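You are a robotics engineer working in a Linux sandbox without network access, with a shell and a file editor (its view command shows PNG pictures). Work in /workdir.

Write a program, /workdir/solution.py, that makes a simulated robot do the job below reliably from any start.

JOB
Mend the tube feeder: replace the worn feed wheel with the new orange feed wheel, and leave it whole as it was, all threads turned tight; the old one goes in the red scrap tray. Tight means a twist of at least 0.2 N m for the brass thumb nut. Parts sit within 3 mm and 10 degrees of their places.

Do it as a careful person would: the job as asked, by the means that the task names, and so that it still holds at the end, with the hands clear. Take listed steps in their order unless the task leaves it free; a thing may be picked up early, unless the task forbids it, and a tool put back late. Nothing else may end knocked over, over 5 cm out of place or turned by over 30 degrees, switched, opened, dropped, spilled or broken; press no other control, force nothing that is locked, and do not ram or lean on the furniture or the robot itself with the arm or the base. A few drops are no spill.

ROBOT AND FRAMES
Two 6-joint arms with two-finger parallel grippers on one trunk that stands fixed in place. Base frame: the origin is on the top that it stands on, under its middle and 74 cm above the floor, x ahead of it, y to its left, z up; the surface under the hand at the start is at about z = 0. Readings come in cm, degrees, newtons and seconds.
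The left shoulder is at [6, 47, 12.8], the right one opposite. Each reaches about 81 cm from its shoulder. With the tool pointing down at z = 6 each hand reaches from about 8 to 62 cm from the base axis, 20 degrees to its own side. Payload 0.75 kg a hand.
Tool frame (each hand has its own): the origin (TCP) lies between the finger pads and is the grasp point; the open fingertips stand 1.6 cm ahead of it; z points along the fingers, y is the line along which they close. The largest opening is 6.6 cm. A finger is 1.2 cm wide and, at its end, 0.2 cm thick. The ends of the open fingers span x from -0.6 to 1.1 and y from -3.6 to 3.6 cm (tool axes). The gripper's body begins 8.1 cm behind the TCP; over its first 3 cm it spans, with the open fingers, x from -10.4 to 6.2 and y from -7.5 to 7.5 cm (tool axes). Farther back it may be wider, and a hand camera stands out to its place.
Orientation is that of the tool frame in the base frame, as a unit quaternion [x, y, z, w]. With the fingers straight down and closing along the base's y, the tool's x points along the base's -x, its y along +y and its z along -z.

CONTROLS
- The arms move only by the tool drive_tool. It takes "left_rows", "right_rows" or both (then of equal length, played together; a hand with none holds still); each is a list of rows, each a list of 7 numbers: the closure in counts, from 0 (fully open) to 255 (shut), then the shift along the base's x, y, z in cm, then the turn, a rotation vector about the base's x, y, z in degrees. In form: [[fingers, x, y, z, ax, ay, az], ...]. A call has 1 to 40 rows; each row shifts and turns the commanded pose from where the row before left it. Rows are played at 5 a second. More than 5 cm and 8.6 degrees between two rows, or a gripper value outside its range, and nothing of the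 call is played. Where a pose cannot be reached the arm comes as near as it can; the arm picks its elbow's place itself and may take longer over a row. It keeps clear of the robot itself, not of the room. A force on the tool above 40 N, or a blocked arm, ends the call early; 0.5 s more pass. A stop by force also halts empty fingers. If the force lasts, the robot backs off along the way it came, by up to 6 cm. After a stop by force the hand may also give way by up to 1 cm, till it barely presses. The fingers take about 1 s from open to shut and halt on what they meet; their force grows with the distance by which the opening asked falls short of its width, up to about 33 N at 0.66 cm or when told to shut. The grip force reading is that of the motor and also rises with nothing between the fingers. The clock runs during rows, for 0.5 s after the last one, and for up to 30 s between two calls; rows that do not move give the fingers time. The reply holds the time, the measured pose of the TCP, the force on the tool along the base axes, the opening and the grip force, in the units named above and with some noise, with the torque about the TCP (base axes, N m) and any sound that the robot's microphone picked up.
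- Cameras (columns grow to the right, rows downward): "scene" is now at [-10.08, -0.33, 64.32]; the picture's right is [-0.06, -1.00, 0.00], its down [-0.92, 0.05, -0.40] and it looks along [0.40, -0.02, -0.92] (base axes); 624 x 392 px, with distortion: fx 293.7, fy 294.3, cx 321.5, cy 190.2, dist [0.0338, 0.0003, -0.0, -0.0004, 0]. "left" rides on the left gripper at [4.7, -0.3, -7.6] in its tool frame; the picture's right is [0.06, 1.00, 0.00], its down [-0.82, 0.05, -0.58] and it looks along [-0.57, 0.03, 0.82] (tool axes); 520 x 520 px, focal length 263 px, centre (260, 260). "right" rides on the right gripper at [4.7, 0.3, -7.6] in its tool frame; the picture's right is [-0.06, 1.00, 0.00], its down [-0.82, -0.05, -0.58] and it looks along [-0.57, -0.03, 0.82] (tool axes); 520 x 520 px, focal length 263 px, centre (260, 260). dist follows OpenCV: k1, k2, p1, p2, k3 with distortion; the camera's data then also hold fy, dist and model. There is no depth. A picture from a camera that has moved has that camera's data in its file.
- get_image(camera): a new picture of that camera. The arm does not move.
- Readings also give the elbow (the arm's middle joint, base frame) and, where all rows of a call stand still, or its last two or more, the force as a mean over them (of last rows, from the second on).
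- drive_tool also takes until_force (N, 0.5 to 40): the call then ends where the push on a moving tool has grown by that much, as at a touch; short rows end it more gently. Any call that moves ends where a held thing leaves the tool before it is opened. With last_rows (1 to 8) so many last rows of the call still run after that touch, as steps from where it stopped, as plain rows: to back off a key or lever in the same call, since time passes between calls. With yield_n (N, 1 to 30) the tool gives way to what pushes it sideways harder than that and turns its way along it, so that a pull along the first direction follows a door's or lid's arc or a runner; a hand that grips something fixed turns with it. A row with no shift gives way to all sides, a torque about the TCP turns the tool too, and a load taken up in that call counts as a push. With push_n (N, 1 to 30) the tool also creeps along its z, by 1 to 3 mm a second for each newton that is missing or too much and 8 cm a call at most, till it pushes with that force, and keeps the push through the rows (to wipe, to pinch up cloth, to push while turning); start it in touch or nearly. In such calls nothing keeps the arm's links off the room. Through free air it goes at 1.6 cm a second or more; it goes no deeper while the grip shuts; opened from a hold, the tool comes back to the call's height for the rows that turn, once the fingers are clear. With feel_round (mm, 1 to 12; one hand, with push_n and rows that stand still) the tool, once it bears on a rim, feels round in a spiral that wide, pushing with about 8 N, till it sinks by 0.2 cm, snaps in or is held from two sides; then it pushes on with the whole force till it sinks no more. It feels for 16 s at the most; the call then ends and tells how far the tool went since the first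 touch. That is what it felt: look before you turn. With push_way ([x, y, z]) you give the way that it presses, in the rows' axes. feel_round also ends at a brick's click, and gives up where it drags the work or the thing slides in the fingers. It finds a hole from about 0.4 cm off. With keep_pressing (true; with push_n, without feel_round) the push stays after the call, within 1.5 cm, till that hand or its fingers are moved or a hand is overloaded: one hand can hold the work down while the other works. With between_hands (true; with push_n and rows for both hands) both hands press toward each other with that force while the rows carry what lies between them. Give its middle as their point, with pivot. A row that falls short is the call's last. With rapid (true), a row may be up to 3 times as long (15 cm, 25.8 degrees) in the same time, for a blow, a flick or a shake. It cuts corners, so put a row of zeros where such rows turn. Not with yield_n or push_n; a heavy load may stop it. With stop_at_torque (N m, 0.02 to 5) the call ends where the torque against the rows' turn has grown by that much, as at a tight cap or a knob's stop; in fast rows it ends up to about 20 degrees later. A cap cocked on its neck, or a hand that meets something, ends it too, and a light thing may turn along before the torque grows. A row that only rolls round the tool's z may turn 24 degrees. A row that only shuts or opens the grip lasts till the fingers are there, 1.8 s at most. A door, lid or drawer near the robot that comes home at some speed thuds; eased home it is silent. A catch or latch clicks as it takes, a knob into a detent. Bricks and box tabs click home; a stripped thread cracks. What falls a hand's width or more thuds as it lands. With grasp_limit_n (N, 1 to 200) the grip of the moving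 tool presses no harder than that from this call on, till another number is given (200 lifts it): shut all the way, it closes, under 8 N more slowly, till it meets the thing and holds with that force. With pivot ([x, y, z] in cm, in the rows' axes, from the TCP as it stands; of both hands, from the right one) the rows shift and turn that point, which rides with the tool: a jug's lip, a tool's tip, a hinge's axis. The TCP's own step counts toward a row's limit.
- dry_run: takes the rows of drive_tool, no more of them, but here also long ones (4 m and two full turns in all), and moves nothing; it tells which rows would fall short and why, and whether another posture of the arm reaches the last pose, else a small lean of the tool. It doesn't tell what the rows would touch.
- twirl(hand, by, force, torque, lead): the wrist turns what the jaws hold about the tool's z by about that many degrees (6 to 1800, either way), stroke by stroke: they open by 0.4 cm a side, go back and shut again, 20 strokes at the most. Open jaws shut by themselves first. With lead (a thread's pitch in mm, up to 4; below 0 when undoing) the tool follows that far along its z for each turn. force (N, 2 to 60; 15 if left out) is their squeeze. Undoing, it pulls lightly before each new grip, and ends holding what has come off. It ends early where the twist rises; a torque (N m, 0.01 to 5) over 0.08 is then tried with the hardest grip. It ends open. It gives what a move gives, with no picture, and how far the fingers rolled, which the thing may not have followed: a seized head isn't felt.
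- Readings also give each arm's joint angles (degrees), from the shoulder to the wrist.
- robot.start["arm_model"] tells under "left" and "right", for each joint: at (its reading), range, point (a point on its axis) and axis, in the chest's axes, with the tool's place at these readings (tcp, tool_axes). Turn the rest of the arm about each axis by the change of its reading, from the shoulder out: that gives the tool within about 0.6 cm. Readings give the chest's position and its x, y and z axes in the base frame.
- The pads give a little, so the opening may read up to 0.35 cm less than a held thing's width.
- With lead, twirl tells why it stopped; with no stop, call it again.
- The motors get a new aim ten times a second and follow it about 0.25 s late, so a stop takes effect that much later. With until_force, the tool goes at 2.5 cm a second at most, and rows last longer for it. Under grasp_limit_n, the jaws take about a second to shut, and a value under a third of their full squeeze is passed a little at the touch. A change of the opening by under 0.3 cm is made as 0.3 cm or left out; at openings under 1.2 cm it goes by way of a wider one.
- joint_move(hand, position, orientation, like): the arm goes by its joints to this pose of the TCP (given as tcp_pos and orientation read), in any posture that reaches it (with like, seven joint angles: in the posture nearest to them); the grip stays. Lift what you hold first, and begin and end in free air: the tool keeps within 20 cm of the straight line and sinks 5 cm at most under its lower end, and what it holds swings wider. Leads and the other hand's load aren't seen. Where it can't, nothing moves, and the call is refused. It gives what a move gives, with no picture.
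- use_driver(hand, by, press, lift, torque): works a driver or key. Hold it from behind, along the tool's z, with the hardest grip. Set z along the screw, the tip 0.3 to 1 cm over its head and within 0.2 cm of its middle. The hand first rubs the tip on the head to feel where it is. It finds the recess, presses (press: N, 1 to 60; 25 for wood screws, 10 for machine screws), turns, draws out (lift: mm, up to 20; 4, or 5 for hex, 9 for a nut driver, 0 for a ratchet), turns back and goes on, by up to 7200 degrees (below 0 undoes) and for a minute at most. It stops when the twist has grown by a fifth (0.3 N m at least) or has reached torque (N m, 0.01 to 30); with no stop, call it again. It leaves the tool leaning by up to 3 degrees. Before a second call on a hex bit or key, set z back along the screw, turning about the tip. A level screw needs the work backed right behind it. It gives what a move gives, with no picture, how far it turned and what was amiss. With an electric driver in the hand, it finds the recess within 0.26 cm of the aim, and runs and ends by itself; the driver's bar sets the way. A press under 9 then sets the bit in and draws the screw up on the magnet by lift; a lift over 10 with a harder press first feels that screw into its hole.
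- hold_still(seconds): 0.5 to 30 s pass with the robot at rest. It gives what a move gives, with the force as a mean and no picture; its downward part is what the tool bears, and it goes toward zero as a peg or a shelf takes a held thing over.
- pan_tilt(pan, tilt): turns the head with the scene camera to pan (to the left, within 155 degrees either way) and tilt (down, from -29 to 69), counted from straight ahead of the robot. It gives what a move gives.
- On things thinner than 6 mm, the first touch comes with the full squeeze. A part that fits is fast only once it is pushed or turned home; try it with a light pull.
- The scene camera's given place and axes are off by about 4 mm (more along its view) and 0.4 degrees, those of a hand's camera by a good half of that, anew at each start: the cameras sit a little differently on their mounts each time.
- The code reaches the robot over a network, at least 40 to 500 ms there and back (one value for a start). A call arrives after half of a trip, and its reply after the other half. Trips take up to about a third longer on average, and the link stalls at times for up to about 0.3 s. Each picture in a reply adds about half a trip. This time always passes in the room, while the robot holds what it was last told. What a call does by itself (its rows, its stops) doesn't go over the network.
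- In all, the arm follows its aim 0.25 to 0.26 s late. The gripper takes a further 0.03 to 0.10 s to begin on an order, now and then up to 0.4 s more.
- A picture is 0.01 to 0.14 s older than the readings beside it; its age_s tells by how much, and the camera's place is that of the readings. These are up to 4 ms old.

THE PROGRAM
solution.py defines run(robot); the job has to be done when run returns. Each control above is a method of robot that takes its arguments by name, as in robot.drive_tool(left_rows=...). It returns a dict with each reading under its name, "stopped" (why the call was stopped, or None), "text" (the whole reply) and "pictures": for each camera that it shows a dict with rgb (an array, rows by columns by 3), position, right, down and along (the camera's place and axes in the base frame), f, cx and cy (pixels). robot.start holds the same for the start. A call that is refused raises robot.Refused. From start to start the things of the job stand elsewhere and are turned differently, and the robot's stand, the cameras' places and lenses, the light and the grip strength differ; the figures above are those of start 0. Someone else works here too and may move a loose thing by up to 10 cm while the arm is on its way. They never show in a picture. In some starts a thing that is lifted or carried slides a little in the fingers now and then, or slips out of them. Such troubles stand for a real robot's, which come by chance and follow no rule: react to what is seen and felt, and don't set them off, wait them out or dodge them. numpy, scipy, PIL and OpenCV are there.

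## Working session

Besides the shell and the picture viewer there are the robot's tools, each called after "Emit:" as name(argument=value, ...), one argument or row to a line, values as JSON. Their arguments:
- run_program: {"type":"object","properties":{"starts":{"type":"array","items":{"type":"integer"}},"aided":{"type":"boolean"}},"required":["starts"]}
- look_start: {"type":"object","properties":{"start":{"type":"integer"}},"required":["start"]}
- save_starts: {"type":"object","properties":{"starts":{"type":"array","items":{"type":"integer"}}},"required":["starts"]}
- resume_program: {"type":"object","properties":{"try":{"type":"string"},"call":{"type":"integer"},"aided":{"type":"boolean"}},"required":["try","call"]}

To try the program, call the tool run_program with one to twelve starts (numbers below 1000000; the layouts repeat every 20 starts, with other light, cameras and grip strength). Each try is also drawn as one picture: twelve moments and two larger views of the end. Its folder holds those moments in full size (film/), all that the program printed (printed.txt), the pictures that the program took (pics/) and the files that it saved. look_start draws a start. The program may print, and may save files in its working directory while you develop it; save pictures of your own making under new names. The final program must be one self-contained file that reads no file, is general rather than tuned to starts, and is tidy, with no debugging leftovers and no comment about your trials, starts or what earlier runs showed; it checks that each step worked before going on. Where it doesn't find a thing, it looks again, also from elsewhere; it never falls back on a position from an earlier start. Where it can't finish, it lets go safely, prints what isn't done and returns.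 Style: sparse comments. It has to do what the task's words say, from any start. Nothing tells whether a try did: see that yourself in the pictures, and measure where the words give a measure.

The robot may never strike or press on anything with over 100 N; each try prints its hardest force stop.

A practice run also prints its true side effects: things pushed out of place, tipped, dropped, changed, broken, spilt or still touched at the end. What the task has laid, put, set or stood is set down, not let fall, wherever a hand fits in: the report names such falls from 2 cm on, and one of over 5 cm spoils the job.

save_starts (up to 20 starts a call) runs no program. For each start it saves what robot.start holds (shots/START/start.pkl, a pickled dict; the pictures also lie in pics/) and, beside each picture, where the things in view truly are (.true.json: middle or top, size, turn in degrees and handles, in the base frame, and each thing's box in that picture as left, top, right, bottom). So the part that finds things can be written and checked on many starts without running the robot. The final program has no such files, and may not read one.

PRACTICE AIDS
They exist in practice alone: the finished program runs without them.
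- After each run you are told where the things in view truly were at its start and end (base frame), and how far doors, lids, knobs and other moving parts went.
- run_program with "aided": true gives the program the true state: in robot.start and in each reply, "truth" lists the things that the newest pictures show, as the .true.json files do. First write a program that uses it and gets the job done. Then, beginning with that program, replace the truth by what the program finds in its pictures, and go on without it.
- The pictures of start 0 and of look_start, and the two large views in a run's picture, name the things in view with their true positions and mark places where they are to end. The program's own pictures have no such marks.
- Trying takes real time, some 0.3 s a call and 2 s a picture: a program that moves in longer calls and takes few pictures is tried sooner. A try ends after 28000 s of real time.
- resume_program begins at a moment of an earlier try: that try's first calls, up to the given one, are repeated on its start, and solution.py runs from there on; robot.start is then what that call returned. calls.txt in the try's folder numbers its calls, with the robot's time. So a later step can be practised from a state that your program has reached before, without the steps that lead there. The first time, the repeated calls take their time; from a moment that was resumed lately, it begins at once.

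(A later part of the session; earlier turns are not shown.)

Emit:
run_program(
  starts=[100,101,102,103,104,105,106,107,108,109,110,111],
)

```text
start 100: the program ran to its end; ended at 1163 s after 668 calls; force stops 0; side effects: none; picture: runs/040_start100/film.png
truly, at the start (base frame, cm): orange feed wheel middle [9.6, -1.2, 1.0], turned -19.0 degrees; orange feed wheel middle [18.0, 2.7, 6.6], turned -90.0 degrees; bearing bridge middle [18.0, 5.0, 9.8], turned -90.0 degrees; brass thumb nut middle [18.0, 13.0, 11.3], turned -90.0 degrees; brass thumb nut middle [18.0, -3.0, 11.3], turned -90.0 degrees; worn feed wheel middle [18.0, 7.3, 6.6], turned -90.0 degrees; scrap top [20.0, -22.0, 0.4], turned -90.0 degrees; leaflet middle [41.6, 17.4, 13.3], turned -75.0 degrees; red scrap tray middle [20.0, -22.0, 1.5], turned -90.0 degrees
truly, at the end (base frame, cm): orange feed wheel middle [18.0, 7.3, 6.6], turned -91.0 degrees; orange feed wheel middle [18.0, 2.7, 6.6], turned -90.0 degrees; bearing bridge middle [18.0, 5.0, 9.8], turned -90.0 degrees; brass thumb nut middle [18.0, 13.0, 11.3], turned 33.0 degrees; brass thumb nut middle [18.0, -3.0, 11.3], turned 45.0 degrees; worn feed wheel middle [20.0, -22.0, 1.4], turned -120.0 degrees; scrap top [20.0, -22.0, 0.4], turned -90.0 degrees; red scrap tray middle [20.0, -22.0, 1.5], turned -90.0 degrees; leaflet middle [41.6, 17.4, 13.3], turned -75.0 degrees
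The feeder is mended.

start 101: the program ran to its end; ended at 1357 s after 785 calls; force stops 0; side effects: none; picture: runs/040_start101/film.png
truly, at the start (base frame, cm): orange feed wheel middle [16.0, 2.3, 1.0], turned -108.0 degrees; orange feed wheel middle [33.0, -12.3, 6.6], turned -90.0 degrees; bearing bridge middle [33.0, -10.0, 9.8], turned -90.0 degrees; brass thumb nut middle [33.0, -2.0, 11.3], turned -90.0 degrees; brass thumb nut middle [33.0, -18.0, 11.3], turned -90.0 degrees; worn feed wheel middle [33.0, -7.7, 6.6], turned -90.0 degrees; scrap top [35.0, -37.0, 0.4], turned -90.0 degrees; red scrap tray middle [35.0, -37.0, 1.5], turned -90.0 degrees; leaflet middle [53.5, -9.2, 13.3], turned -88.0 degrees
truly, at the end (base frame, cm): orange feed wheel middle [33.0, -7.7, 6.6], turned -90.0 degrees; black spacer middle [33.0, -7.7, 8.4], turned -74.0 degrees; orange feed wheel middle [33.0, -12.3, 6.6], turned -90.0 degrees; bearing bridge middle [33.0, -10.0, 9.8], turned -90.0 degrees; brass thumb nut middle [33.0, -2.0, 11.3], turned -173.0 degrees; brass thumb nut middle [33.0, -18.0, 11.3], turned 28.0 degrees; worn feed wheel middle [35.1, -37.1, 1.4], turned -165.0 degrees; scrap top [35.0, -37.0, 0.4], turned -90.0 degrees; red scrap tray middle [35.0, -37.0, 1.5], turned -90.0 degrees
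Trying the left thumb nut again: it slipped out of the fingers.
The feeder is mended.

start 102: the program ran to its end; ended at 2321 s after 1231 calls; force stops 1, the hardest at 46 N; side effects: none; picture: runs/040_start102/film.png
truly, at the start (base frame, cm): orange feed wheel middle [10.1, 21.9, 1.0], turned 2.0 degrees; orange feed wheel middle [13.0, -2.3, 6.6], turned -90.0 degrees; bearing bridge middle [13.0, 0.0, 9.8], turned -90.0 degrees; brass thumb nut middle [13.0, 8.0, 11.3], turned -90.0 degrees; brass thumb nut middle [13.0, -8.0, 11.3], turned -90.0 degrees; worn feed wheel middle [13.0, 2.3, 6.6], turned -90.0 degrees; scrap top [15.0, -27.0, 0.4], turned -90.0 degrees; leaflet middle [46.8, -11.6, 13.3], turned -103.0 degrees; red scrap tray middle [15.0, -27.0, 1.5], turned -90.0 degrees
truly, at the end (base frame, cm): orange feed wheel middle [13.0, 2.3, 6.6], turned -29.0 degrees; orange feed wheel middle [13.0, -2.3, 6.6], turned -90.0 degrees; bearing bridge middle [13.0, 0.0, 9.8], turned -90.0 degrees; brass thumb nut middle [24.4, 8.0, 1.0], turned 8.0 degrees; brass thumb nut middle [13.0, -8.0, 11.3], turned 72.0 degrees; worn feed wheel middle [15.2, -27.1, 1.4], turned -120.0 degrees; scrap top [15.3, -27.2, 0.4], turned -90.0 degrees; red scrap tray middle [15.3, -27.2, 1.5], turned -90.0 degrees; leaflet middle [46.8, -11.6, 13.3], turned -103.0 degrees
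Trying the right thumb nut again: it slipped out of the fingers.
Trying the right thumb nut again: it slipped out of the fingers.
Trying the right thumb nut again: it slipped out of the fingers.
Trying the right thumb nut again: it slipped out of the fingers.
Trying the right thumb nut again: the right thumb nut doesn't turn.
Trying the right thumb nut again: it slipped out of the fingers.
Trying the right thumb nut again: it slipped out of the fingers.
Trying the right thumb nut again: it slipped out of the fingers.
Trying the right thumb nut again: it slipped out of the fingers.
Trying the right thumb nut again: it slipped out of the fingers.
Trying the right thumb nut again: it slipped out of the fingers.
Trying the right thumb nut again: the right arm was stopped: stopped in row 6 (right hand): the arm was blocked (hand on something outside); the commanded pose is now the measured one.
Trying the right thumb nut again: it slipped out of the fingers.
Stopped: the right thumb nut didn't get to its place.
Not done: the left thumb nut is not fitted.
Not done: the right thumb nut is not fitted.
The job is not done.

start 103: the program ran to its end; ended at 981 s after 606 calls; force stops 0; side effects: none; picture: runs/040_start103/film.png
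truly, at the start (base frame, cm): orange feed wheel middle [36.3, 23.2, 1.0], turned 163.0 degrees; orange feed wheel middle [23.0, 2.7, 6.6], turned -90.0 degrees; bearing bridge middle [23.0, 5.0, 9.8], turned -90.0 degrees; brass thumb nut middle [23.0, 13.0, 11.3], turned -90.0 degrees; brass thumb nut middle [23.0, -3.0, 11.3], turned -90.0 degrees; worn feed wheel middle [23.0, 7.3, 6.6], turned -90.0 degrees; scrap top [25.0, -22.0, 0.4], turned -90.0 degrees; red scrap tray middle [25.0, -22.0, 1.5], turned -90.0 degrees; leaflet middle [55.1, -5.3, 13.3], turned -69.0 degrees
truly, at the end (base frame, cm): orange feed wheel middle [23.0, 7.3, 6.6], turned 90.0 degrees; orange feed wheel middle [23.0, 2.7, 6.6], turned -90.0 degrees; bearing bridge middle [23.0, 5.0, 9.8], turned -90.0 degrees; brass thumb nut middle [23.0, 13.0, 11.3], turned 67.0 degrees; brass thumb nut middle [23.0, -3.0, 11.3], turned 41.0 degrees; worn feed wheel middle [25.2, -21.9, 1.4], turned -120.0 degrees; scrap top [25.0, -22.0, 0.4], turned -90.0 degrees; red scrap tray middle [25.0, -22.0, 1.5], turned -90.0 degrees
The feeder is mended.

start 104: the program ran to its end; ended at 1042 s after 638 calls; force stops 0; side effects: none; picture: runs/040_start104/film.png
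truly, at the start (base frame, cm): orange feed wheel middle [12.6, 0.5, 1.0], turned -32.0 degrees; orange feed wheel middle [23.0, 2.7, 6.6], turned -90.0 degrees; bearing bridge middle [23.0, 5.0, 9.8], turned -90.0 degrees; brass thumb nut middle [23.0, 13.0, 11.3], turned -90.0 degrees; brass thumb nut middle [23.0, -3.0, 11.3], turned -90.0 degrees; worn feed wheel middle [23.0, 7.3, 6.6], turned -90.0 degrees; scrap top [25.0, -22.0, 0.4], turned -90.0 degrees; leaflet middle [49.8, 13.2, 13.3], turned -106.0 degrees; red scrap tray middle [25.0, -22.0, 1.5], turned -90.0 degrees
truly, at the end (base frame, cm): orange feed wheel middle [23.0, 7.3, 6.6], turned 30.0 degrees; orange feed wheel middle [23.0, 2.7, 6.6], turned -90.0 degrees; bearing bridge middle [23.0, 4.9, 9.8], turned -90.0 degrees; brass thumb nut middle [23.0, 13.0, 11.3], turned 63.0 degrees; brass thumb nut middle [23.0, -3.0, 11.3], turned 42.0 degrees; worn feed wheel middle [25.1, -21.9, 1.4], turned -135.0 degrees; scrap top [25.0, -22.0, 0.4], turned -90.0 degrees; red scrap tray middle [25.0, -22.0, 1.5], turned -90.0 degrees; leaflet middle [49.8, 13.2, 13.3], turned -106.0 degrees
The feeder is mended.

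start 105: the program ran to its end; ended at 1262 s after 767 calls; force stops 1, the hardest at 40 N; side effects: none; picture: runs/040_start105/film.png
truly, at the start (base frame, cm): orange feed wheel middle [16.9, 3.9, 1.0], turned 175.0 degrees; orange feed wheel middle [28.0, -7.3, 6.6], turned -90.0 degrees; bearing bridge middle [28.0, -5.0, 9.8], turned -90.0 degrees; brass thumb nut middle [28.0, 3.0, 11.3], turned -90.0 degrees; brass thumb nut middle [28.0, -13.0, 11.3], turned -90.0 degrees; worn feed wheel middle [28.0, -2.7, 6.6], turned -90.0 degrees; scrap top [30.0, -32.0, 0.4], turned -90.0 degrees; red scrap tray middle [30.0, -32.0, 1.5], turned -90.0 degrees; leaflet middle [54.8, -18.7, 13.3], turned -91.0 degrees
truly, at the end (base frame, cm): orange feed wheel middle [28.0, -2.7, 6.6], turned 148.0 degrees; orange feed wheel middle [28.0, -7.3, 6.6], turned -90.0 degrees; bearing bridge middle [28.0, -5.0, 9.8], turned -90.0 degrees; brass thumb nut middle [28.0, 3.0, 11.3], turned 67.0 degrees; brass thumb nut middle [28.0, -13.0, 11.3], turned 74.0 degrees; worn feed wheel middle [30.1, -32.0, 1.4], turned -151.0 degrees; scrap top [30.0, -32.1, 0.4], turned -90.0 degrees; red scrap tray middle [30.0, -32.1, 1.5], turned -90.0 degrees; leaflet middle [54.8, -18.7, 13.3], turned -91.0 degrees
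Trying the bridge again: it slipped out of the fingers.
Trying the bridge again: the right arm was stopped: stopped in row 13 (right hand): the force on the tool passed its limit at 40 N (the readings are from after the stop); the commanded pose is now the measured one.
The feeder is mended.

start 106: the program ran to its end; ended at 1181 s after 619 calls; force stops 0; side effects: none; picture: runs/040_start106/film.png
truly, at the start (base frame, cm): orange feed wheel middle [3.7, 30.9, 1.0], turned -66.0 degrees; orange feed wheel middle [13.0, 7.7, 6.6], turned -90.0 degrees; bearing bridge middle [13.0, 10.0, 9.8], turned -90.0 degrees; brass thumb nut middle [13.0, 18.0, 11.3], turned -90.0 degrees; brass thumb nut middle [13.0, 2.0, 11.3], turned -90.0 degrees; worn feed wheel middle [13.0, 12.3, 6.6], turned -90.0 degrees; scrap top [15.0, -17.0, 0.4], turned -90.0 degrees; leaflet middle [34.9, 13.4, 13.3], turned -84.0 degrees
truly, at the end (base frame, cm): orange feed wheel middle [13.0, 12.3, 6.6], turned -90.0 degrees; orange feed wheel middle [13.0, 7.7, 6.6], turned -90.0 degrees; bearing bridge middle [13.0, 10.0, 9.8], turned -90.0 degrees; brass thumb nut middle [13.0, 18.0, 11.3], turned 39.0 degrees; brass thumb nut middle [13.0, 2.0, 11.3], turned -62.0 degrees; worn feed wheel middle [15.1, -17.2, 1.4], turned -75.0 degrees; scrap top [15.0, -17.0, 0.4], turned -90.0 degrees; red scrap tray middle [15.0, -17.0, 1.5], turned -90.0 degrees; leaflet middle [34.9, 13.4, 13.3], turned -84.0 degrees
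The feeder is mended.

start 107: the program ran to its end; ended at 904 s after 616 calls; force stops 0; side effects: none; picture: runs/040_start107/film.png
truly, at the start (base frame, cm): orange feed wheel middle [26.3, 29.2, 1.0], turned -11.0 degrees; orange feed wheel middle [28.0, -7.3, 6.6], turned -90.0 degrees; bearing bridge middle [28.0, -5.0, 9.8], turned -90.0 degrees; brass thumb nut middle [28.0, 3.0, 11.3], turned -90.0 degrees; brass thumb nut middle [28.0, -13.0, 11.3], turned -90.0 degrees; worn feed wheel middle [28.0, -2.7, 6.6], turned -90.0 degrees; scrap top [30.0, -32.0, 0.4], turned -90.0 degrees; red scrap tray middle [30.0, -32.0, 1.5], turned -90.0 degrees; leaflet middle [63.2, -2.2, 13.3], turned -73.0 degrees
truly, at the end (base frame, cm): orange feed wheel middle [28.0, -2.7, 6.6], turned -89.0 degrees; orange feed wheel middle [28.0, -7.3, 6.6], turned -90.0 degrees; bearing bridge middle [28.0, -5.0, 9.8], turned -90.0 degrees; brass thumb nut middle [28.0, 3.0, 11.3], turned 65.0 degrees; brass thumb nut middle [28.0, -13.0, 11.3], turned 38.0 degrees; worn feed wheel middle [30.2, -32.0, 1.4], turned -150.0 degrees; scrap top [30.0, -32.0, 0.4], turned -90.0 degrees; red scrap tray middle [30.0, -32.0, 1.5], turned -90.0 degrees
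The feeder is mended.

start 108: the program ran to its end; ended at 920 s after 596 calls; force stops 0; side effects: none; picture: runs/040_start108/film.png
truly, at the start (base frame, cm): orange feed wheel middle [14.3, 23.4, 1.0], turned -117.0 degrees; orange feed wheel middle [18.0, 2.7, 6.6], turned -90.0 degrees; bearing bridge middle [18.0, 5.0, 9.8], turned -90.0 degrees; brass thumb nut middle [18.0, 13.0, 11.3], turned -90.0 degrees; brass thumb nut middle [18.0, -3.0, 11.3], turned -90.0 degrees; worn feed wheel middle [18.0, 7.3, 6.6], turned -90.0 degrees; scrap top [20.0, -22.0, 0.4], turned -90.0 degrees; leaflet middle [49.0, -6.1, 13.3], turned -95.0 degrees; red scrap tray middle [20.0, -22.0, 1.5], turned -90.0 degrees
truly, at the end (base frame, cm): orange feed wheel middle [18.0, 7.3, 6.6], turned -90.0 degrees; orange feed wheel middle [18.0, 2.7, 6.6], turned -90.0 degrees; bearing bridge middle [18.0, 5.0, 9.8], turned -90.0 degrees; brass thumb nut middle [18.0, 13.0, 11.3], turned 57.0 degrees; brass thumb nut middle [18.0, -3.0, 11.3], turned 49.0 degrees; worn feed wheel middle [20.1, -22.0, 1.4], turned -120.0 degrees; scrap top [20.0, -22.0, 0.4], turned -90.0 degrees; red scrap tray middle [20.0, -22.0, 1.5], turned -90.0 degrees; leaflet middle [49.0, -6.1, 13.3], turned -95.0 degrees
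The feeder is mended.

start 109: the program ran to its end; ended at 883 s after 610 calls; force stops 0; side effects: none; picture: runs/040_start109/film.png
truly, at the start (base frame, cm): orange feed wheel middle [21.9, 29.0, 1.0], turned -60.0 degrees; orange feed wheel middle [23.0, 2.7, 6.6], turned -90.0 degrees; bearing bridge middle [23.0, 5.0, 9.8], turned -90.0 degrees; brass thumb nut middle [23.0, 13.0, 11.3], turned -90.0 degrees; brass thumb nut middle [23.0, -3.0, 11.3], turned -90.0 degrees; worn feed wheel middle [23.0, 7.3, 6.6], turned -90.0 degrees; scrap top [25.0, -22.0, 0.4], turned -90.0 degrees; red scrap tray middle [25.0, -22.0, 1.5], turned -90.0 degrees; leaflet middle [52.8, -5.6, 13.3], turned -86.0 degrees
truly, at the end (base frame, cm): orange feed wheel middle [23.0, 7.3, 6.6], turned -89.0 degrees; orange feed wheel middle [23.0, 2.7, 6.6], turned -90.0 degrees; bearing bridge middle [23.0, 5.0, 9.8], turned -90.0 degrees; brass thumb nut middle [23.0, 13.0, 11.3], turned 52.0 degrees; brass thumb nut middle [23.0, -3.0, 11.3], turned 63.0 degrees; worn feed wheel middle [25.2, -22.0, 1.4], turned -120.0 degrees; scrap top [25.0, -22.0, 0.4], turned -90.0 degrees; red scrap tray middle [25.0, -22.0, 1.5], turned -90.0 degrees
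The feeder is mended.

start 110: the program ran to its end; ended at 941 s after 637 calls; force stops 0; side effects: none; picture: runs/040_start110/film.png
truly, at the start (base frame, cm): orange feed wheel middle [30.8, 23.2, 1.0], turned 100.0 degrees; orange feed wheel middle [28.0, -2.3, 6.6], turned -90.0 degrees; bearing bridge middle [28.0, 0.0, 9.8], turned -90.0 degrees; brass thumb nut middle [28.0, 8.0, 11.3], turned -90.0 degrees; brass thumb nut middle [28.0, -8.0, 11.3], turned -90.0 degrees; worn feed wheel middle [28.0, 2.3, 6.6], turned -90.0 degrees; scrap top [30.0, -27.0, 0.4], turned -90.0 degrees; red scrap tray middle [30.0, -27.0, 1.5], turned -90.0 degrees; leaflet middle [54.6, 12.9, 13.3], turned -71.0 degrees
truly, at the end (base frame, cm): orange feed wheel middle [28.0, 2.3, 6.6], turned 30.0 degrees; orange feed wheel middle [28.0, -2.3, 6.6], turned -90.0 degrees; bearing bridge middle [28.0, 0.0, 9.8], turned -90.0 degrees; brass thumb nut middle [28.0, 8.0, 11.3], turned -51.0 degrees; brass thumb nut middle [28.0, -8.0, 11.3], turned 52.0 degrees; worn feed wheel middle [30.2, -27.0, 1.4], turned -135.0 degrees; scrap top [30.0, -27.0, 0.4], turned -90.0 degrees; red scrap tray middle [30.0, -27.0, 1.5], turned -90.0 degrees; leaflet middle [54.6, 12.9, 13.3], turned -71.0 degrees
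The feeder is mended.

start 111: the program ran to its end; ended at 1012 s after 713 calls; force stops 0; side effects: none; picture: runs/040_start111/film.png
truly, at the start (base frame, cm): orange feed wheel middle [7.7, 30.9, 1.0], turned 76.0 degrees; orange feed wheel middle [13.0, 2.7, 6.6], turned -90.0 degrees; bearing bridge middle [13.0, 5.0, 9.8], turned -90.0 degrees; brass thumb nut middle [13.0, 13.0, 11.3], turned -90.0 degrees; brass thumb nut middle [13.0, -3.0, 11.3], turned -90.0 degrees; worn feed wheel middle [13.0, 7.3, 6.6], turned -90.0 degrees; scrap top [15.0, -22.0, 0.4], turned -90.0 degrees; leaflet middle [47.0, 13.0, 13.3], turned -82.0 degrees; red scrap tray middle [15.0, -22.0, 1.5], turned -90.0 degrees
truly, at the end (base frame, cm): orange feed wheel middle [13.0, 7.3, 6.6], turned 31.0 degrees; orange feed wheel middle [13.0, 2.7, 6.6], turned -90.0 degrees; bearing bridge middle [13.0, 4.9, 9.8], turned -90.0 degrees; brass thumb nut middle [13.0, 13.0, 11.3], turned 65.0 degrees; brass thumb nut middle [13.0, -3.0, 11.3], turned 53.0 degrees; worn feed wheel middle [14.9, -22.0, 1.4], turned -105.0 degrees; scrap top [14.9, -22.0, 0.4], turned -90.0 degrees; red scrap tray middle [14.9, -22.0, 1.5], turned -90.0 degrees; leaflet middle [47.0, 13.0, 13.3], turned -82.0 degrees
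The feeder is mended.
```

```bash
cd /workdir; ls runs/040_start102; ls runs/040_start102/pics | grep png | wc -l; grep -v "dry_run" runs/040_start102/calls.txt | awk 'NF>4' | head -40; sed -n 430,470p runs/040_start102/calls.txt
```

```text
calls.txt
film
film.png
pics
printed.txt
solution.py
184
430 733.8 s drive_tool
431 735.1 s drive_tool
432 736.4 s drive_tool
433 737.6 s drive_tool
434 738.9 s drive_tool
435 740.3 s drive_tool
436 745.0 s drive_tool
437 746.2 s drive_tool
438 750.0 s drive_tool
439 753.9 s drive_tool
440 755.1 s drive_tool
441 759.5 s drive_tool
442 763.5 s drive_tool
443 764.8 s drive_tool
444 768.7 s drive_tool
445 772.5 s drive_tool
446 773.8 s drive_tool
447 777.8 s drive_tool
448 782.1 s drive_tool
449 787.0 s drive_tool
450 791.7 s drive_tool
451 793.0 s drive_tool
452 797.0 s drive_tool
453 801.8 s drive_tool
454 803.0 s drive_tool
455 806.2 s drive_tool
456 808.0 s drive_tool
457 808.4 s get_image
458 809.9 s drive_tool
459 811.1 s drive_tool
460 812.2 s drive_tool
461 814.9 s drive_tool
462 817.4 s drive_tool
463 818.6 s drive_tool
464 819.9 s drive_tool
465 821.5 s drive_tool
466 822.0 s dry_run
467 828.4 s drive_tool
468 828.8 s get_image
469 829.6 s dry_run
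470 830.8 s drive_tool
```

View /workdir/runs/040_start102/film.png

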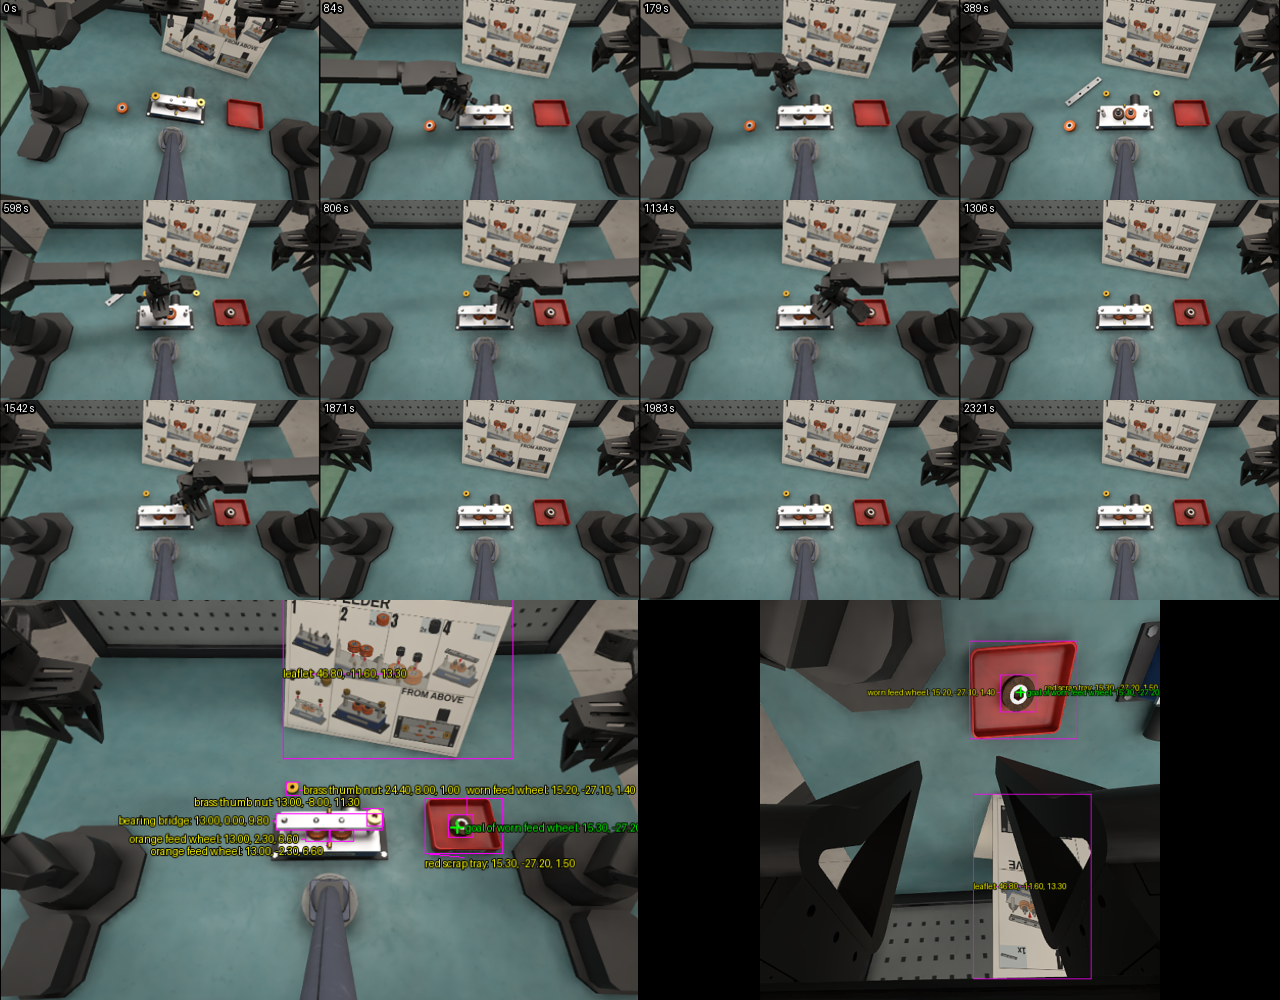

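```bash
cd /workdir; cat src/70_job.py
```

```text
# ---------------------------------------------------------------- the job

PITCH, STROKE, NUT_GAP = 0.125, 150, 4.0
NUDGES = [(0, 0), (0, 0), (0.15, 0), (-0.15, 0), (0, 0.15), (0, -0.15)]


def askew(part):
    """Whether the part sits too badly in the fingers to be fitted."""
    if part.shape is NUT:
        return norm(part.held[:2, 3]) > 0.28 or lean_of(part.held) > 6
    return norm(part.held[:2, 3]) > 2 or lean_of(part.held) > 28


class Job(Planner):
    def get_ready(self):
        for arm in self.arms:
            arm.glide(raised(arm.rest, max(arm.tool[2, 3] - arm.rest[2, 3], 1)), arm.rest)
        for pan, tilt in ((0, 63), (0, 52), (25, 60), (-25, 60)):
            self.robot.pan_tilt(pan=pan, tilt=tilt)
            if self.find_feeder():
                break
        else:
            raise Trouble("the feeder isn't to be seen")
        self.take_stock()
        for arm in self.arms:
            self.gauge(arm)
            self.park(arm)

    def gauge(self, arm):
        """Learn from the feeder how the arm's readings are off."""
        sure = 0
        for y, z, yaw in ((5, 19, 0), (4, 17, -50), (7, 21, 20), (2, 18, -90), (5, 23, 0)):
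            try:
                if arm.mount is None:
                    arm.picture()
                self.travel(arm, arm.within(upright(self.feeder[:3, 3] + (0, y * arm.sign, z), yaw * arm.sign)))
                sure += self.look(arm, wide=True)[1]
            except Trouble:
                say("gauge trouble")
                arm.glide(pose(-3 * X) @ spun(arm.rest, yaw + 40))
            if sure == 2:
                return
        raise Trouble(f"the {arm.side} camera doesn't show the feeder clearly")

    def mend(self):
        self.get_ready()
        *upper, worn, new = self.parts
        off = [(part, "table") for part in upper] + [(worn, "tray")]
        on = [(part, "feeder") for part in [new] + upper[::-1]]
        for part, where in off + on:
            try:
                self.bring(part, where)
            except Hopeless as trouble:
                if part.where != "lost" or part.shape not in (NUT, WORN):
                    raise
                print(f"Going on without the {part.name}: {trouble}.")
                self.get_clear()
        self.park(*self.arms)

    def bring(self, part, where):
        troubles, troubled = 0, False
        for _ in range(24):
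            if part.where == where or troubles > 12:
                break
            say("==== bring", part.name, part.where, "->", where, CLOCK())
            try:
                if troubled:
                    self.back_off()
                self.next_move(part, where)
                troubled = False
            except Hopeless:
                raise
            except (Trouble, self.robot.Refused) as trouble:
                print(f"Trying the {part.name} again: {trouble}.")
                say("TROUBLE", trouble, TRUTH())
                troubles, troubled = troubles + 1, True
                if part.where == "astray":
                    part.where = "lost"
                    part.doubts.append(part.place)
        if part.where != where:
            raise Hopeless(f"the {part.name} didn't get to its place")

    def next_move(self, part, where):
        self.park(*self.arms)
        self.take_stock()
        for arm in self.arms:
            if arm.part:
                return self.lay(arm, arm.part, where if arm.part is part else "table")
        for thing in [self.tray] * (where == "tray") + [part]:
            if thing.where in ("unseen", "lost"):
                self.search(thing)
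        try:
            if part.where != where:
                self.put(self.fetch(part, where), part, where)
        except Cornered:
            if part.where not in ("table", "astray"):
                raise
            self.make_room(part)

    def back_off(self):
        """Get the hands clear after a step that failed."""
        for arm in self.arms:
            part = arm.part
            if part and not arm.grips(part.span):
                part.place, part.where, arm.part = level(arm.tool @ part.held), "lost", None
            elif part:
                over = gap_between(self.home(part), arm.tool @ part.held)
                if norm(over[:2]) < 1.5 and over[2] < entry(part) and lean_of(part.held) < 25:
                    if arm.comes_up():
                        arm.glide(arm.within(raised(arm.tool, entry(part) - over[2] + 0.5)), step=0.5, free=False)
                    else:
                        self.let_go(arm, "pin")
            if not arm.part and arm.grip > 250:
                arm.jaws(min(arm.width + 1.5, 6.6))
            if arm.touches():
                arm.glide(arm.within(raised(arm.tool, 2)), step=0.8, free=False)

    # ------------------------------------------------------------ searching

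    def glimpses(self, part):
        """Places where the head sees something of the part's colour."""
        view = self.scene()
        found = [T for _, T, _ in self.sightings(view, part)]
        view.hide(self.hulls(part))
        return [T[:3, 3] for T in found + view.scan(part.shape, self.floors(part.shape)[0])[:1]]

    def leads(self, part):
        yield from self.glimpses(part)
        if part.place is not None:
            on_feeder = clearance(part.place[None, :3, 3] * (1, 1, 0), feeder_blocks(self.feeder, self.good)) < 0
            yield level(part.place, DECK if on_feeder else 1)[:3, 3]
        yield from apply(self.feeder, [(3, 6, 6), (3, -6, 6), (-3, 6, 6), (-3, -6, 6),
                                       (9, 6, 1), (9, -11, 1), (0, 16, 1), (0, -16, 1)])
        self.park(*self.arms)
        for pan, tilt in ((0, 63), (55, 55), (-55, 55)):
            self.robot.pan_tilt(pan=pan, tilt=tilt)
            points = self.glimpses(part)
            self.robot.pan_tilt(pan=0, tilt=63)
            yield from points
            self.park(*self.arms)
        yield from np.array([(x, y, 1.0) for y in (12, 32, 55, -12, -32, -55) for x in (2, 22, 42)])

    def search(self, part):
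        """Go with a hand's camera to wherever the thing may be."""
        visited = []
        for point in self.leads(part):
            if all(norm(point - other) > 2.5 for other in visited):
                visited.append(point)
                say("search", part.name, point, TRUTH())
                try:
                    arm, tool = self.choose_view(point)
                    self.go_to(arm, tool, 6.6)
                except Trouble:
                    say("no view", traceback.format_exc().split("\n")[-2])
                    continue
                if self.sight(self.look(arm)[0], part, point):
                    return
        raise Hopeless(f"the {part.name} is nowhere to be seen")

    def inspect(self, part):
        arm, tool = self.choose_view(part.place[:3, 3])
        self.go_to(arm, tool, 6.6)
        self.spot(arm, part)
        return part.place

    def go_to(self, arm, tool, width):
        self.park(*(other for other in self.arms if other is not arm))
        arm.jaws(width)
        self.travel(arm, tool)

    # ------------------------------------------------------------ taking

    def fetch(self, part, where):
        for _ in range(4):
            arm, held = self.choose_grasp(part, where)
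            height, before = headroom(part, part.where), part.place
            part.missed.append(before @ inv(held))
            self.go_to(arm, raised(part.place, height) @ inv(held), opening(part.shape, held))
            self.spot(arm, part)
            if alike(before, part.place):
                break
            part.missed.pop()
        else:
            raise Trouble(f"the {part.name} doesn't stay put")
        before = part.place
        for over in (height - 1 if height > 3 else height, 0.5):
            arm.settle(raised(part.place, over) @ inv(held), 0.15, 0.2)
            self.spot(arm, part)
            if not alike(before, part.place, 20):
                raise Trouble(f"the {part.name} isn't as it was seen")
        if part.shape is NUT and part.where in ("feeder", "pin"):
            self.unscrew(arm, part)
        else:
            arm.settle(part.place @ inv(held), 0.08)
            held = inv(arm.tool) @ part.place
            held[1, 3] = 0
            arm.jaws(0)
            if not arm.grips(part.shape.span(held)):
                raise Trouble(f"the fingers missed the {part.name}")
        part.held, part.where, part.handled, arm.part = held, "hand", True, part
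        part.missed, part.doubts = [], []
        if part.shape is NUT:
            lifted = arm.within(raised(arm.tool, height - 0.7))
        else:
            lifted = raised(part.place, max(height - part.place[2, 3] + before[2, 3], 1.5)) @ inv(held)
        arm.glide(lifted, step=0.6, free=False)
        self.look(arm)
        return arm

    def make_room(self, part):
        """Lay aside what lies close by a cornered part, or else draw the part out."""
        for other in self.lying(part, self.tray):
            if other.where in ("table", "astray") and clearance(other.hull, part.blocks()) < 3.5:
                with suppress(Cornered):
                    return self.lay(self.fetch(other, "table"), other, "table")
        self.rake(part)

    def rake(self, part):
        """Draw a part out of a corner with the shut fingertips."""
        before = self.inspect(part)
        arm, tool, shift = self.choose_rake(part)
        part.missed.append(tool)
        self.go_to(arm, raised(tool, 4.5), 0)
        self.look(arm)
        arm.settle(raised(tool, 1.4), 0.1, 0.2)
        pressed = raised(tool, max(arm.lower(tool, beyond=0, step=0.2, force=5) - 0.4, 0))
        arm.glide(pressed, shift @ pressed, raised(shift @ tool, 4.5), step=0.5, free=False)
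        part.place = pose(shift[:3, 3] / 2) @ before
        after = self.inspect(part)
        say("raked", (after - before)[:3, 3], shift[:3, 3], round(tilt_of(before)), round(tilt_of(after)))
        if apart(before, after) < 0.5:
            raise Trouble(f"the {part.name} doesn't come free")

    def unscrew(self, arm, part):
        middle, part.where = arm.bearing(part.place[:3, 3]), "pin"
        for _ in range(16):
            arm.send(arm.jaw_rows(NUT_GAP) + arm.roll_rows(NUT_GAP, middle - STROKE - arm.yaw))
            arm.settle(upright(part.place[:3, 3] + NUT.hold * Z, arm.yaw), 0.15, 0.2)
            by = middle + STROKE - arm.yaw
            stopped = arm.send(arm.jaw_rows(0) + arm.roll_rows(0, by, PITCH * by / 360))
            say("undo", arm.tool[:3, 3] - self.home(part)[:3, 3], arm.width, arm.twist)
            if stopped or not arm.grips(NUT.width):
                raise Trouble(f"the {part.name} doesn't turn")
            if arm.comes_up():
                return
            part.place = raised(part.place, PITCH * by / 360)
        raise Trouble(f"the {part.name} doesn't come off")

    # ------------------------------------------------------------ putting

    def put(self, arm, part, where):
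        place = None if where == "table" or askew(part) else self.choose_placing(arm, part, where)
        if place is None:
            self.lay(arm, part, where)
        elif where == "tray":
            self.scrap(arm, part, place)
        elif part.shape is NUT:
            self.screw_on(arm, part)
        else:
            self.seat(arm, part, place)

    def let_go(self, arm, where):
        part = arm.part
        arm.relax()
        T = arm.tool @ part.held
        part.place, part.where, arm.part = part.shape.plain(T, T) if where == "astray" else level(T), where, None
        part.floor = TRAY_FLOOR if where == "tray" else 0.0
        arm.jaws(opening(part.shape, part.held))
        arm.glide(arm.within(raised(arm.tool, 3)), step=0.8)

    def set_down(self, arm, part, place, where):
        arm.glide(raised(place, 1.2) @ inv(part.held), step=1.0)
        self.look(arm)
        left = arm.lower(place @ inv(part.held), beyond=1.2, step=0.3, force=5)
        if left > 0.8:
            self.bad_spots.append(Block(place, part.shape.half, 0.5, 1))
            arm.glide(raised(arm.tool, 2.5), step=0.8)
            raise Trouble(f"something is under the {part.name}")
        self.let_go(arm, where)

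    def lay(self, arm, part, then):
        place = self.choose_spot(arm, part, then)
        self.travel(arm, raised(place, headroom(part, "table")) @ inv(part.held))
        ground = np.vstack([outline(part.shape.half, part.shape.radius + r, 0, 0.7) for r in (0, 1, 2)])
        bare = self.look(arm)[0].mean("table", apply(level(place, 0), ground), 1.0, 0.15)
        say("bare", bare)
        if bare < 0.8:
            self.bad_spots.append(Block(place, part.shape.half, 0.5, 1))
            raise Trouble("the spot on the table is no longer free")
        self.set_down(arm, part, place, "table" if tilt_of(part.shape.plain(place, place)) < 15 else "astray")
        self.spot(arm, part)

    def scrap(self, arm, part, place):
        for _ in range(3):
            self.travel(arm, raised(place, headroom(part, "tray")) @ inv(part.held))
            before = self.tray.place
            self.spot(arm, self.tray)
            place = self.choose_placing(arm, part, "tray")
            if place is None:
                break
            if apart(before, self.tray.place) < 1:
                self.set_down(arm, part, place, "tray")
                return self.check_scrap(arm, part)
        raise Trouble("the tray has moved")

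    def check_scrap(self, arm, part):
        try:
            brown = self.look(arm)[0].mean("brown", apply(part.place, part.shape.face))
            self.spot(arm, self.tray)
            say("in tray", brown, apart(part.place, self.tray.place))
            if brown < 0.3 or apart(part.place, self.tray.place) > 3.5:
                raise Trouble(f"the {part.name} isn't in the tray")
        except Trouble:
            part.where = "lost"
            raise

    def hover(self, arm, part, goal):
        """Bring the held part just over its pin; goal gives the tool's pose for a height over its home."""
        arm.settle(goal(entry(part) + 0.8), 0.15, 0.25)
        for _ in range(3):
            self.track(arm)
            if norm(gap_between(arm.tool, goal(entry(part) + 0.3))[:3] * (1, 1, 0.35)) < 0.08:
                return
            arm.settle(goal(entry(part) + 0.3), 0.05, 0.12)

    def seat(self, arm, part, place):
        self.travel(arm, raised(place, headroom(part, "feeder")) @ inv(part.held))
        self.track(arm)
        for nudge in NUDGES:
            def goal(height=0.0, yaw=0.0):
                return pose((*nudge, height)) @ spun(place, yaw) @ inv(part.held)

            self.hover(arm, part, goal)
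            left = arm.lower(goal())
            say("seat", part.name, nudge, round(left, 2))
            if part.shape is WHEEL and 0.8 < left < entry(part) - 1:
                for yaw in (8, -8, 16, -16, 24, -24, 32, -32):
                    arm.glide(goal(left - 0.3, yaw), step=0.3, free=False)
                    left = arm.lower(goal(0, yaw))
                    say("wiggle", yaw, round(left, 2))
                    if left < 0.8:
                        break
            self.track(arm)
            off = gap_between(self.home(part), arm.tool @ part.held)
            say("seated?", off)
            if off[2] < (0.9 if part.shape is WHEEL else 0.35) and norm(off[:2]) < 0.4:
                self.let_go(arm, "pin")
                return self.check_seat(arm, part)
            arm.glide(goal(entry(part) + 0.8), step=0.5, free=False)
        raise Trouble(f"the {part.name} doesn't go onto its pin")

    def check_seat(self, arm, part):
        home = spun(self.home(part), yaw_of(part.place) - yaw_of(self.feeder))
        fit = self.track(arm).locate(part.shape, home, (0.2, 0.2, 0.4, 1, 1, 3), 0.2)
        off = gap_between(home, fit.pose)
        say("check", part.name, round(fit.share, 2), int(fit.count), off)
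        if fit.share < 0.25 or norm(off[:2]) > 0.35 or not -0.5 < off[2] < 0.25:
            raise Trouble(f"the {part.name} doesn't sit right")
        part.place, part.where = home, "feeder"

    def screw_on(self, arm, part):
        home = self.home(part)
        middle = arm.bearing(home[:3, 3])
        for k, nudge in enumerate(NUDGES):
            def goal(height):
                T = upright(home[:3, 3] + (*nudge, height - NUT.half[2]), middle + (90, 140)[k % 2])
                return T @ pose(-apply(part.held, -NUT.half))

            if k == 0:
                self.travel(arm, goal(headroom(part, "feeder")))
                self.track(arm)
            self.hover(arm, part, goal)
            if askew(part):
                raise Trouble(f"the {part.name} has slid in the fingers")
            arm.lower(goal(0.7), beyond=0.9, step=0.2, force=8)
            say("on stud", nudge, round(arm.tool[2, 3] - goal(0.7)[2, 3], 2), arm.push)
            arm.send(arm.roll_rows(0, middle - STROKE - arm.yaw, -0.1))
            say("turned", arm.tool[:3, 3] - home[:3, 3], arm.push, arm.twist)
            if not arm.comes_up():
                break
            arm.glide(arm.within(raised(arm.tool, 1)), step=0.5)
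        else:
            raise Trouble(f"the {part.name} doesn't catch its thread")
        part.place, part.where, arm.part = raised(home, 0.65), "pin", None
        for _ in range(16):
            arm.send(arm.jaw_rows(NUT_GAP) + arm.roll_rows(NUT_GAP, middle + STROKE - arm.yaw))
            arm.settle(upright(part.place[:3, 3] + NUT.hold * Z, arm.yaw), 0.15, 0.2)
            yaw = arm.yaw
            stopped = arm.send(arm.jaw_rows(0) + arm.roll_rows(0, middle - STROKE - yaw, -0.1), stop_at_torque=0.1)
            say("do up", arm.tool[:3, 3] - home[:3, 3], round(yaw - arm.yaw), arm.width, arm.twist)
            if not arm.grips(NUT.width):
                raise Trouble(f"the fingers missed the {part.name}")
            part.place = raised(part.place, max(PITCH * (arm.yaw - yaw) / 360, home[2, 3] - part.place[2, 3]))
            if stopped and self.tighten(arm, part, middle):
                arm.glide(arm.within(raised(arm.tool, 2.5)), step=0.8)
                return self.check_seat(arm, part)
        raise Trouble(f"the {part.name} doesn't get tight")

    def tighten(self, arm, part, middle):
        """Short hard strokes, till the nut stands a twist well over 0.2 N m beyond the wrist's own friction."""
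        twists = []
        for stroke in range(12):
            arm.send(arm.jaw_rows(NUT_GAP) + arm.roll_rows(NUT_GAP, middle + 48 - arm.yaw))
            if stroke % 4 == 0:
                self.track(arm)
            arm.settle(upright(self.home(part)[:3, 3] + 1.05 * Z, arm.yaw), 0.1)
            arm.send(arm.roll_rows(NUT_GAP, -8))
            friction = np.clip(arm.twist, 0.03, 0.12)
            try:
                arm.send(arm.jaw_rows(0) * 2 + arm.roll_rows(0, -8) * 5)
            except Slipped:
                continue
            twists.append(arm.twist - friction)
            if len(twists) == 2 and max(twists) < 0.13 or len(twists) >= 6 and np.mean(twists[-5:]) > 0.25:
                break
        say("tighten", friction, np.array(twists))
        arm.jaws(NUT_GAP)
        return len(twists) >= 6 and np.mean(twists[-5:]) > 0.22

    def get_clear(self):
        """Set down what a hand still holds, and get the hands clear."""
        for attempt in range(4):
            try:
                self.back_off()
                for arm in self.arms:
                    if arm.part and attempt < 2:
                        self.lay(arm, arm.part, "table")
                    elif arm.part:
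                        arm.lower(raised(arm.tool, -arm.part.shape.foot(arm.tool @ arm.part.held)), force=5)
                        self.let_go(arm, "astray")
                return self.park(*self.arms)
            except (Trouble, self.robot.Refused):
                continue

    def report(self):
        left = [part for part in self.parts if part.where != ("tray" if part.shape is WORN else "feeder")]
        for part in left:
            print(f"Not done: the {part.name} is not {'in the tray' if part.shape is WORN else 'fitted'}.")
        print("The feeder is mended." if self.parts and not left else "The job is not done.")
```

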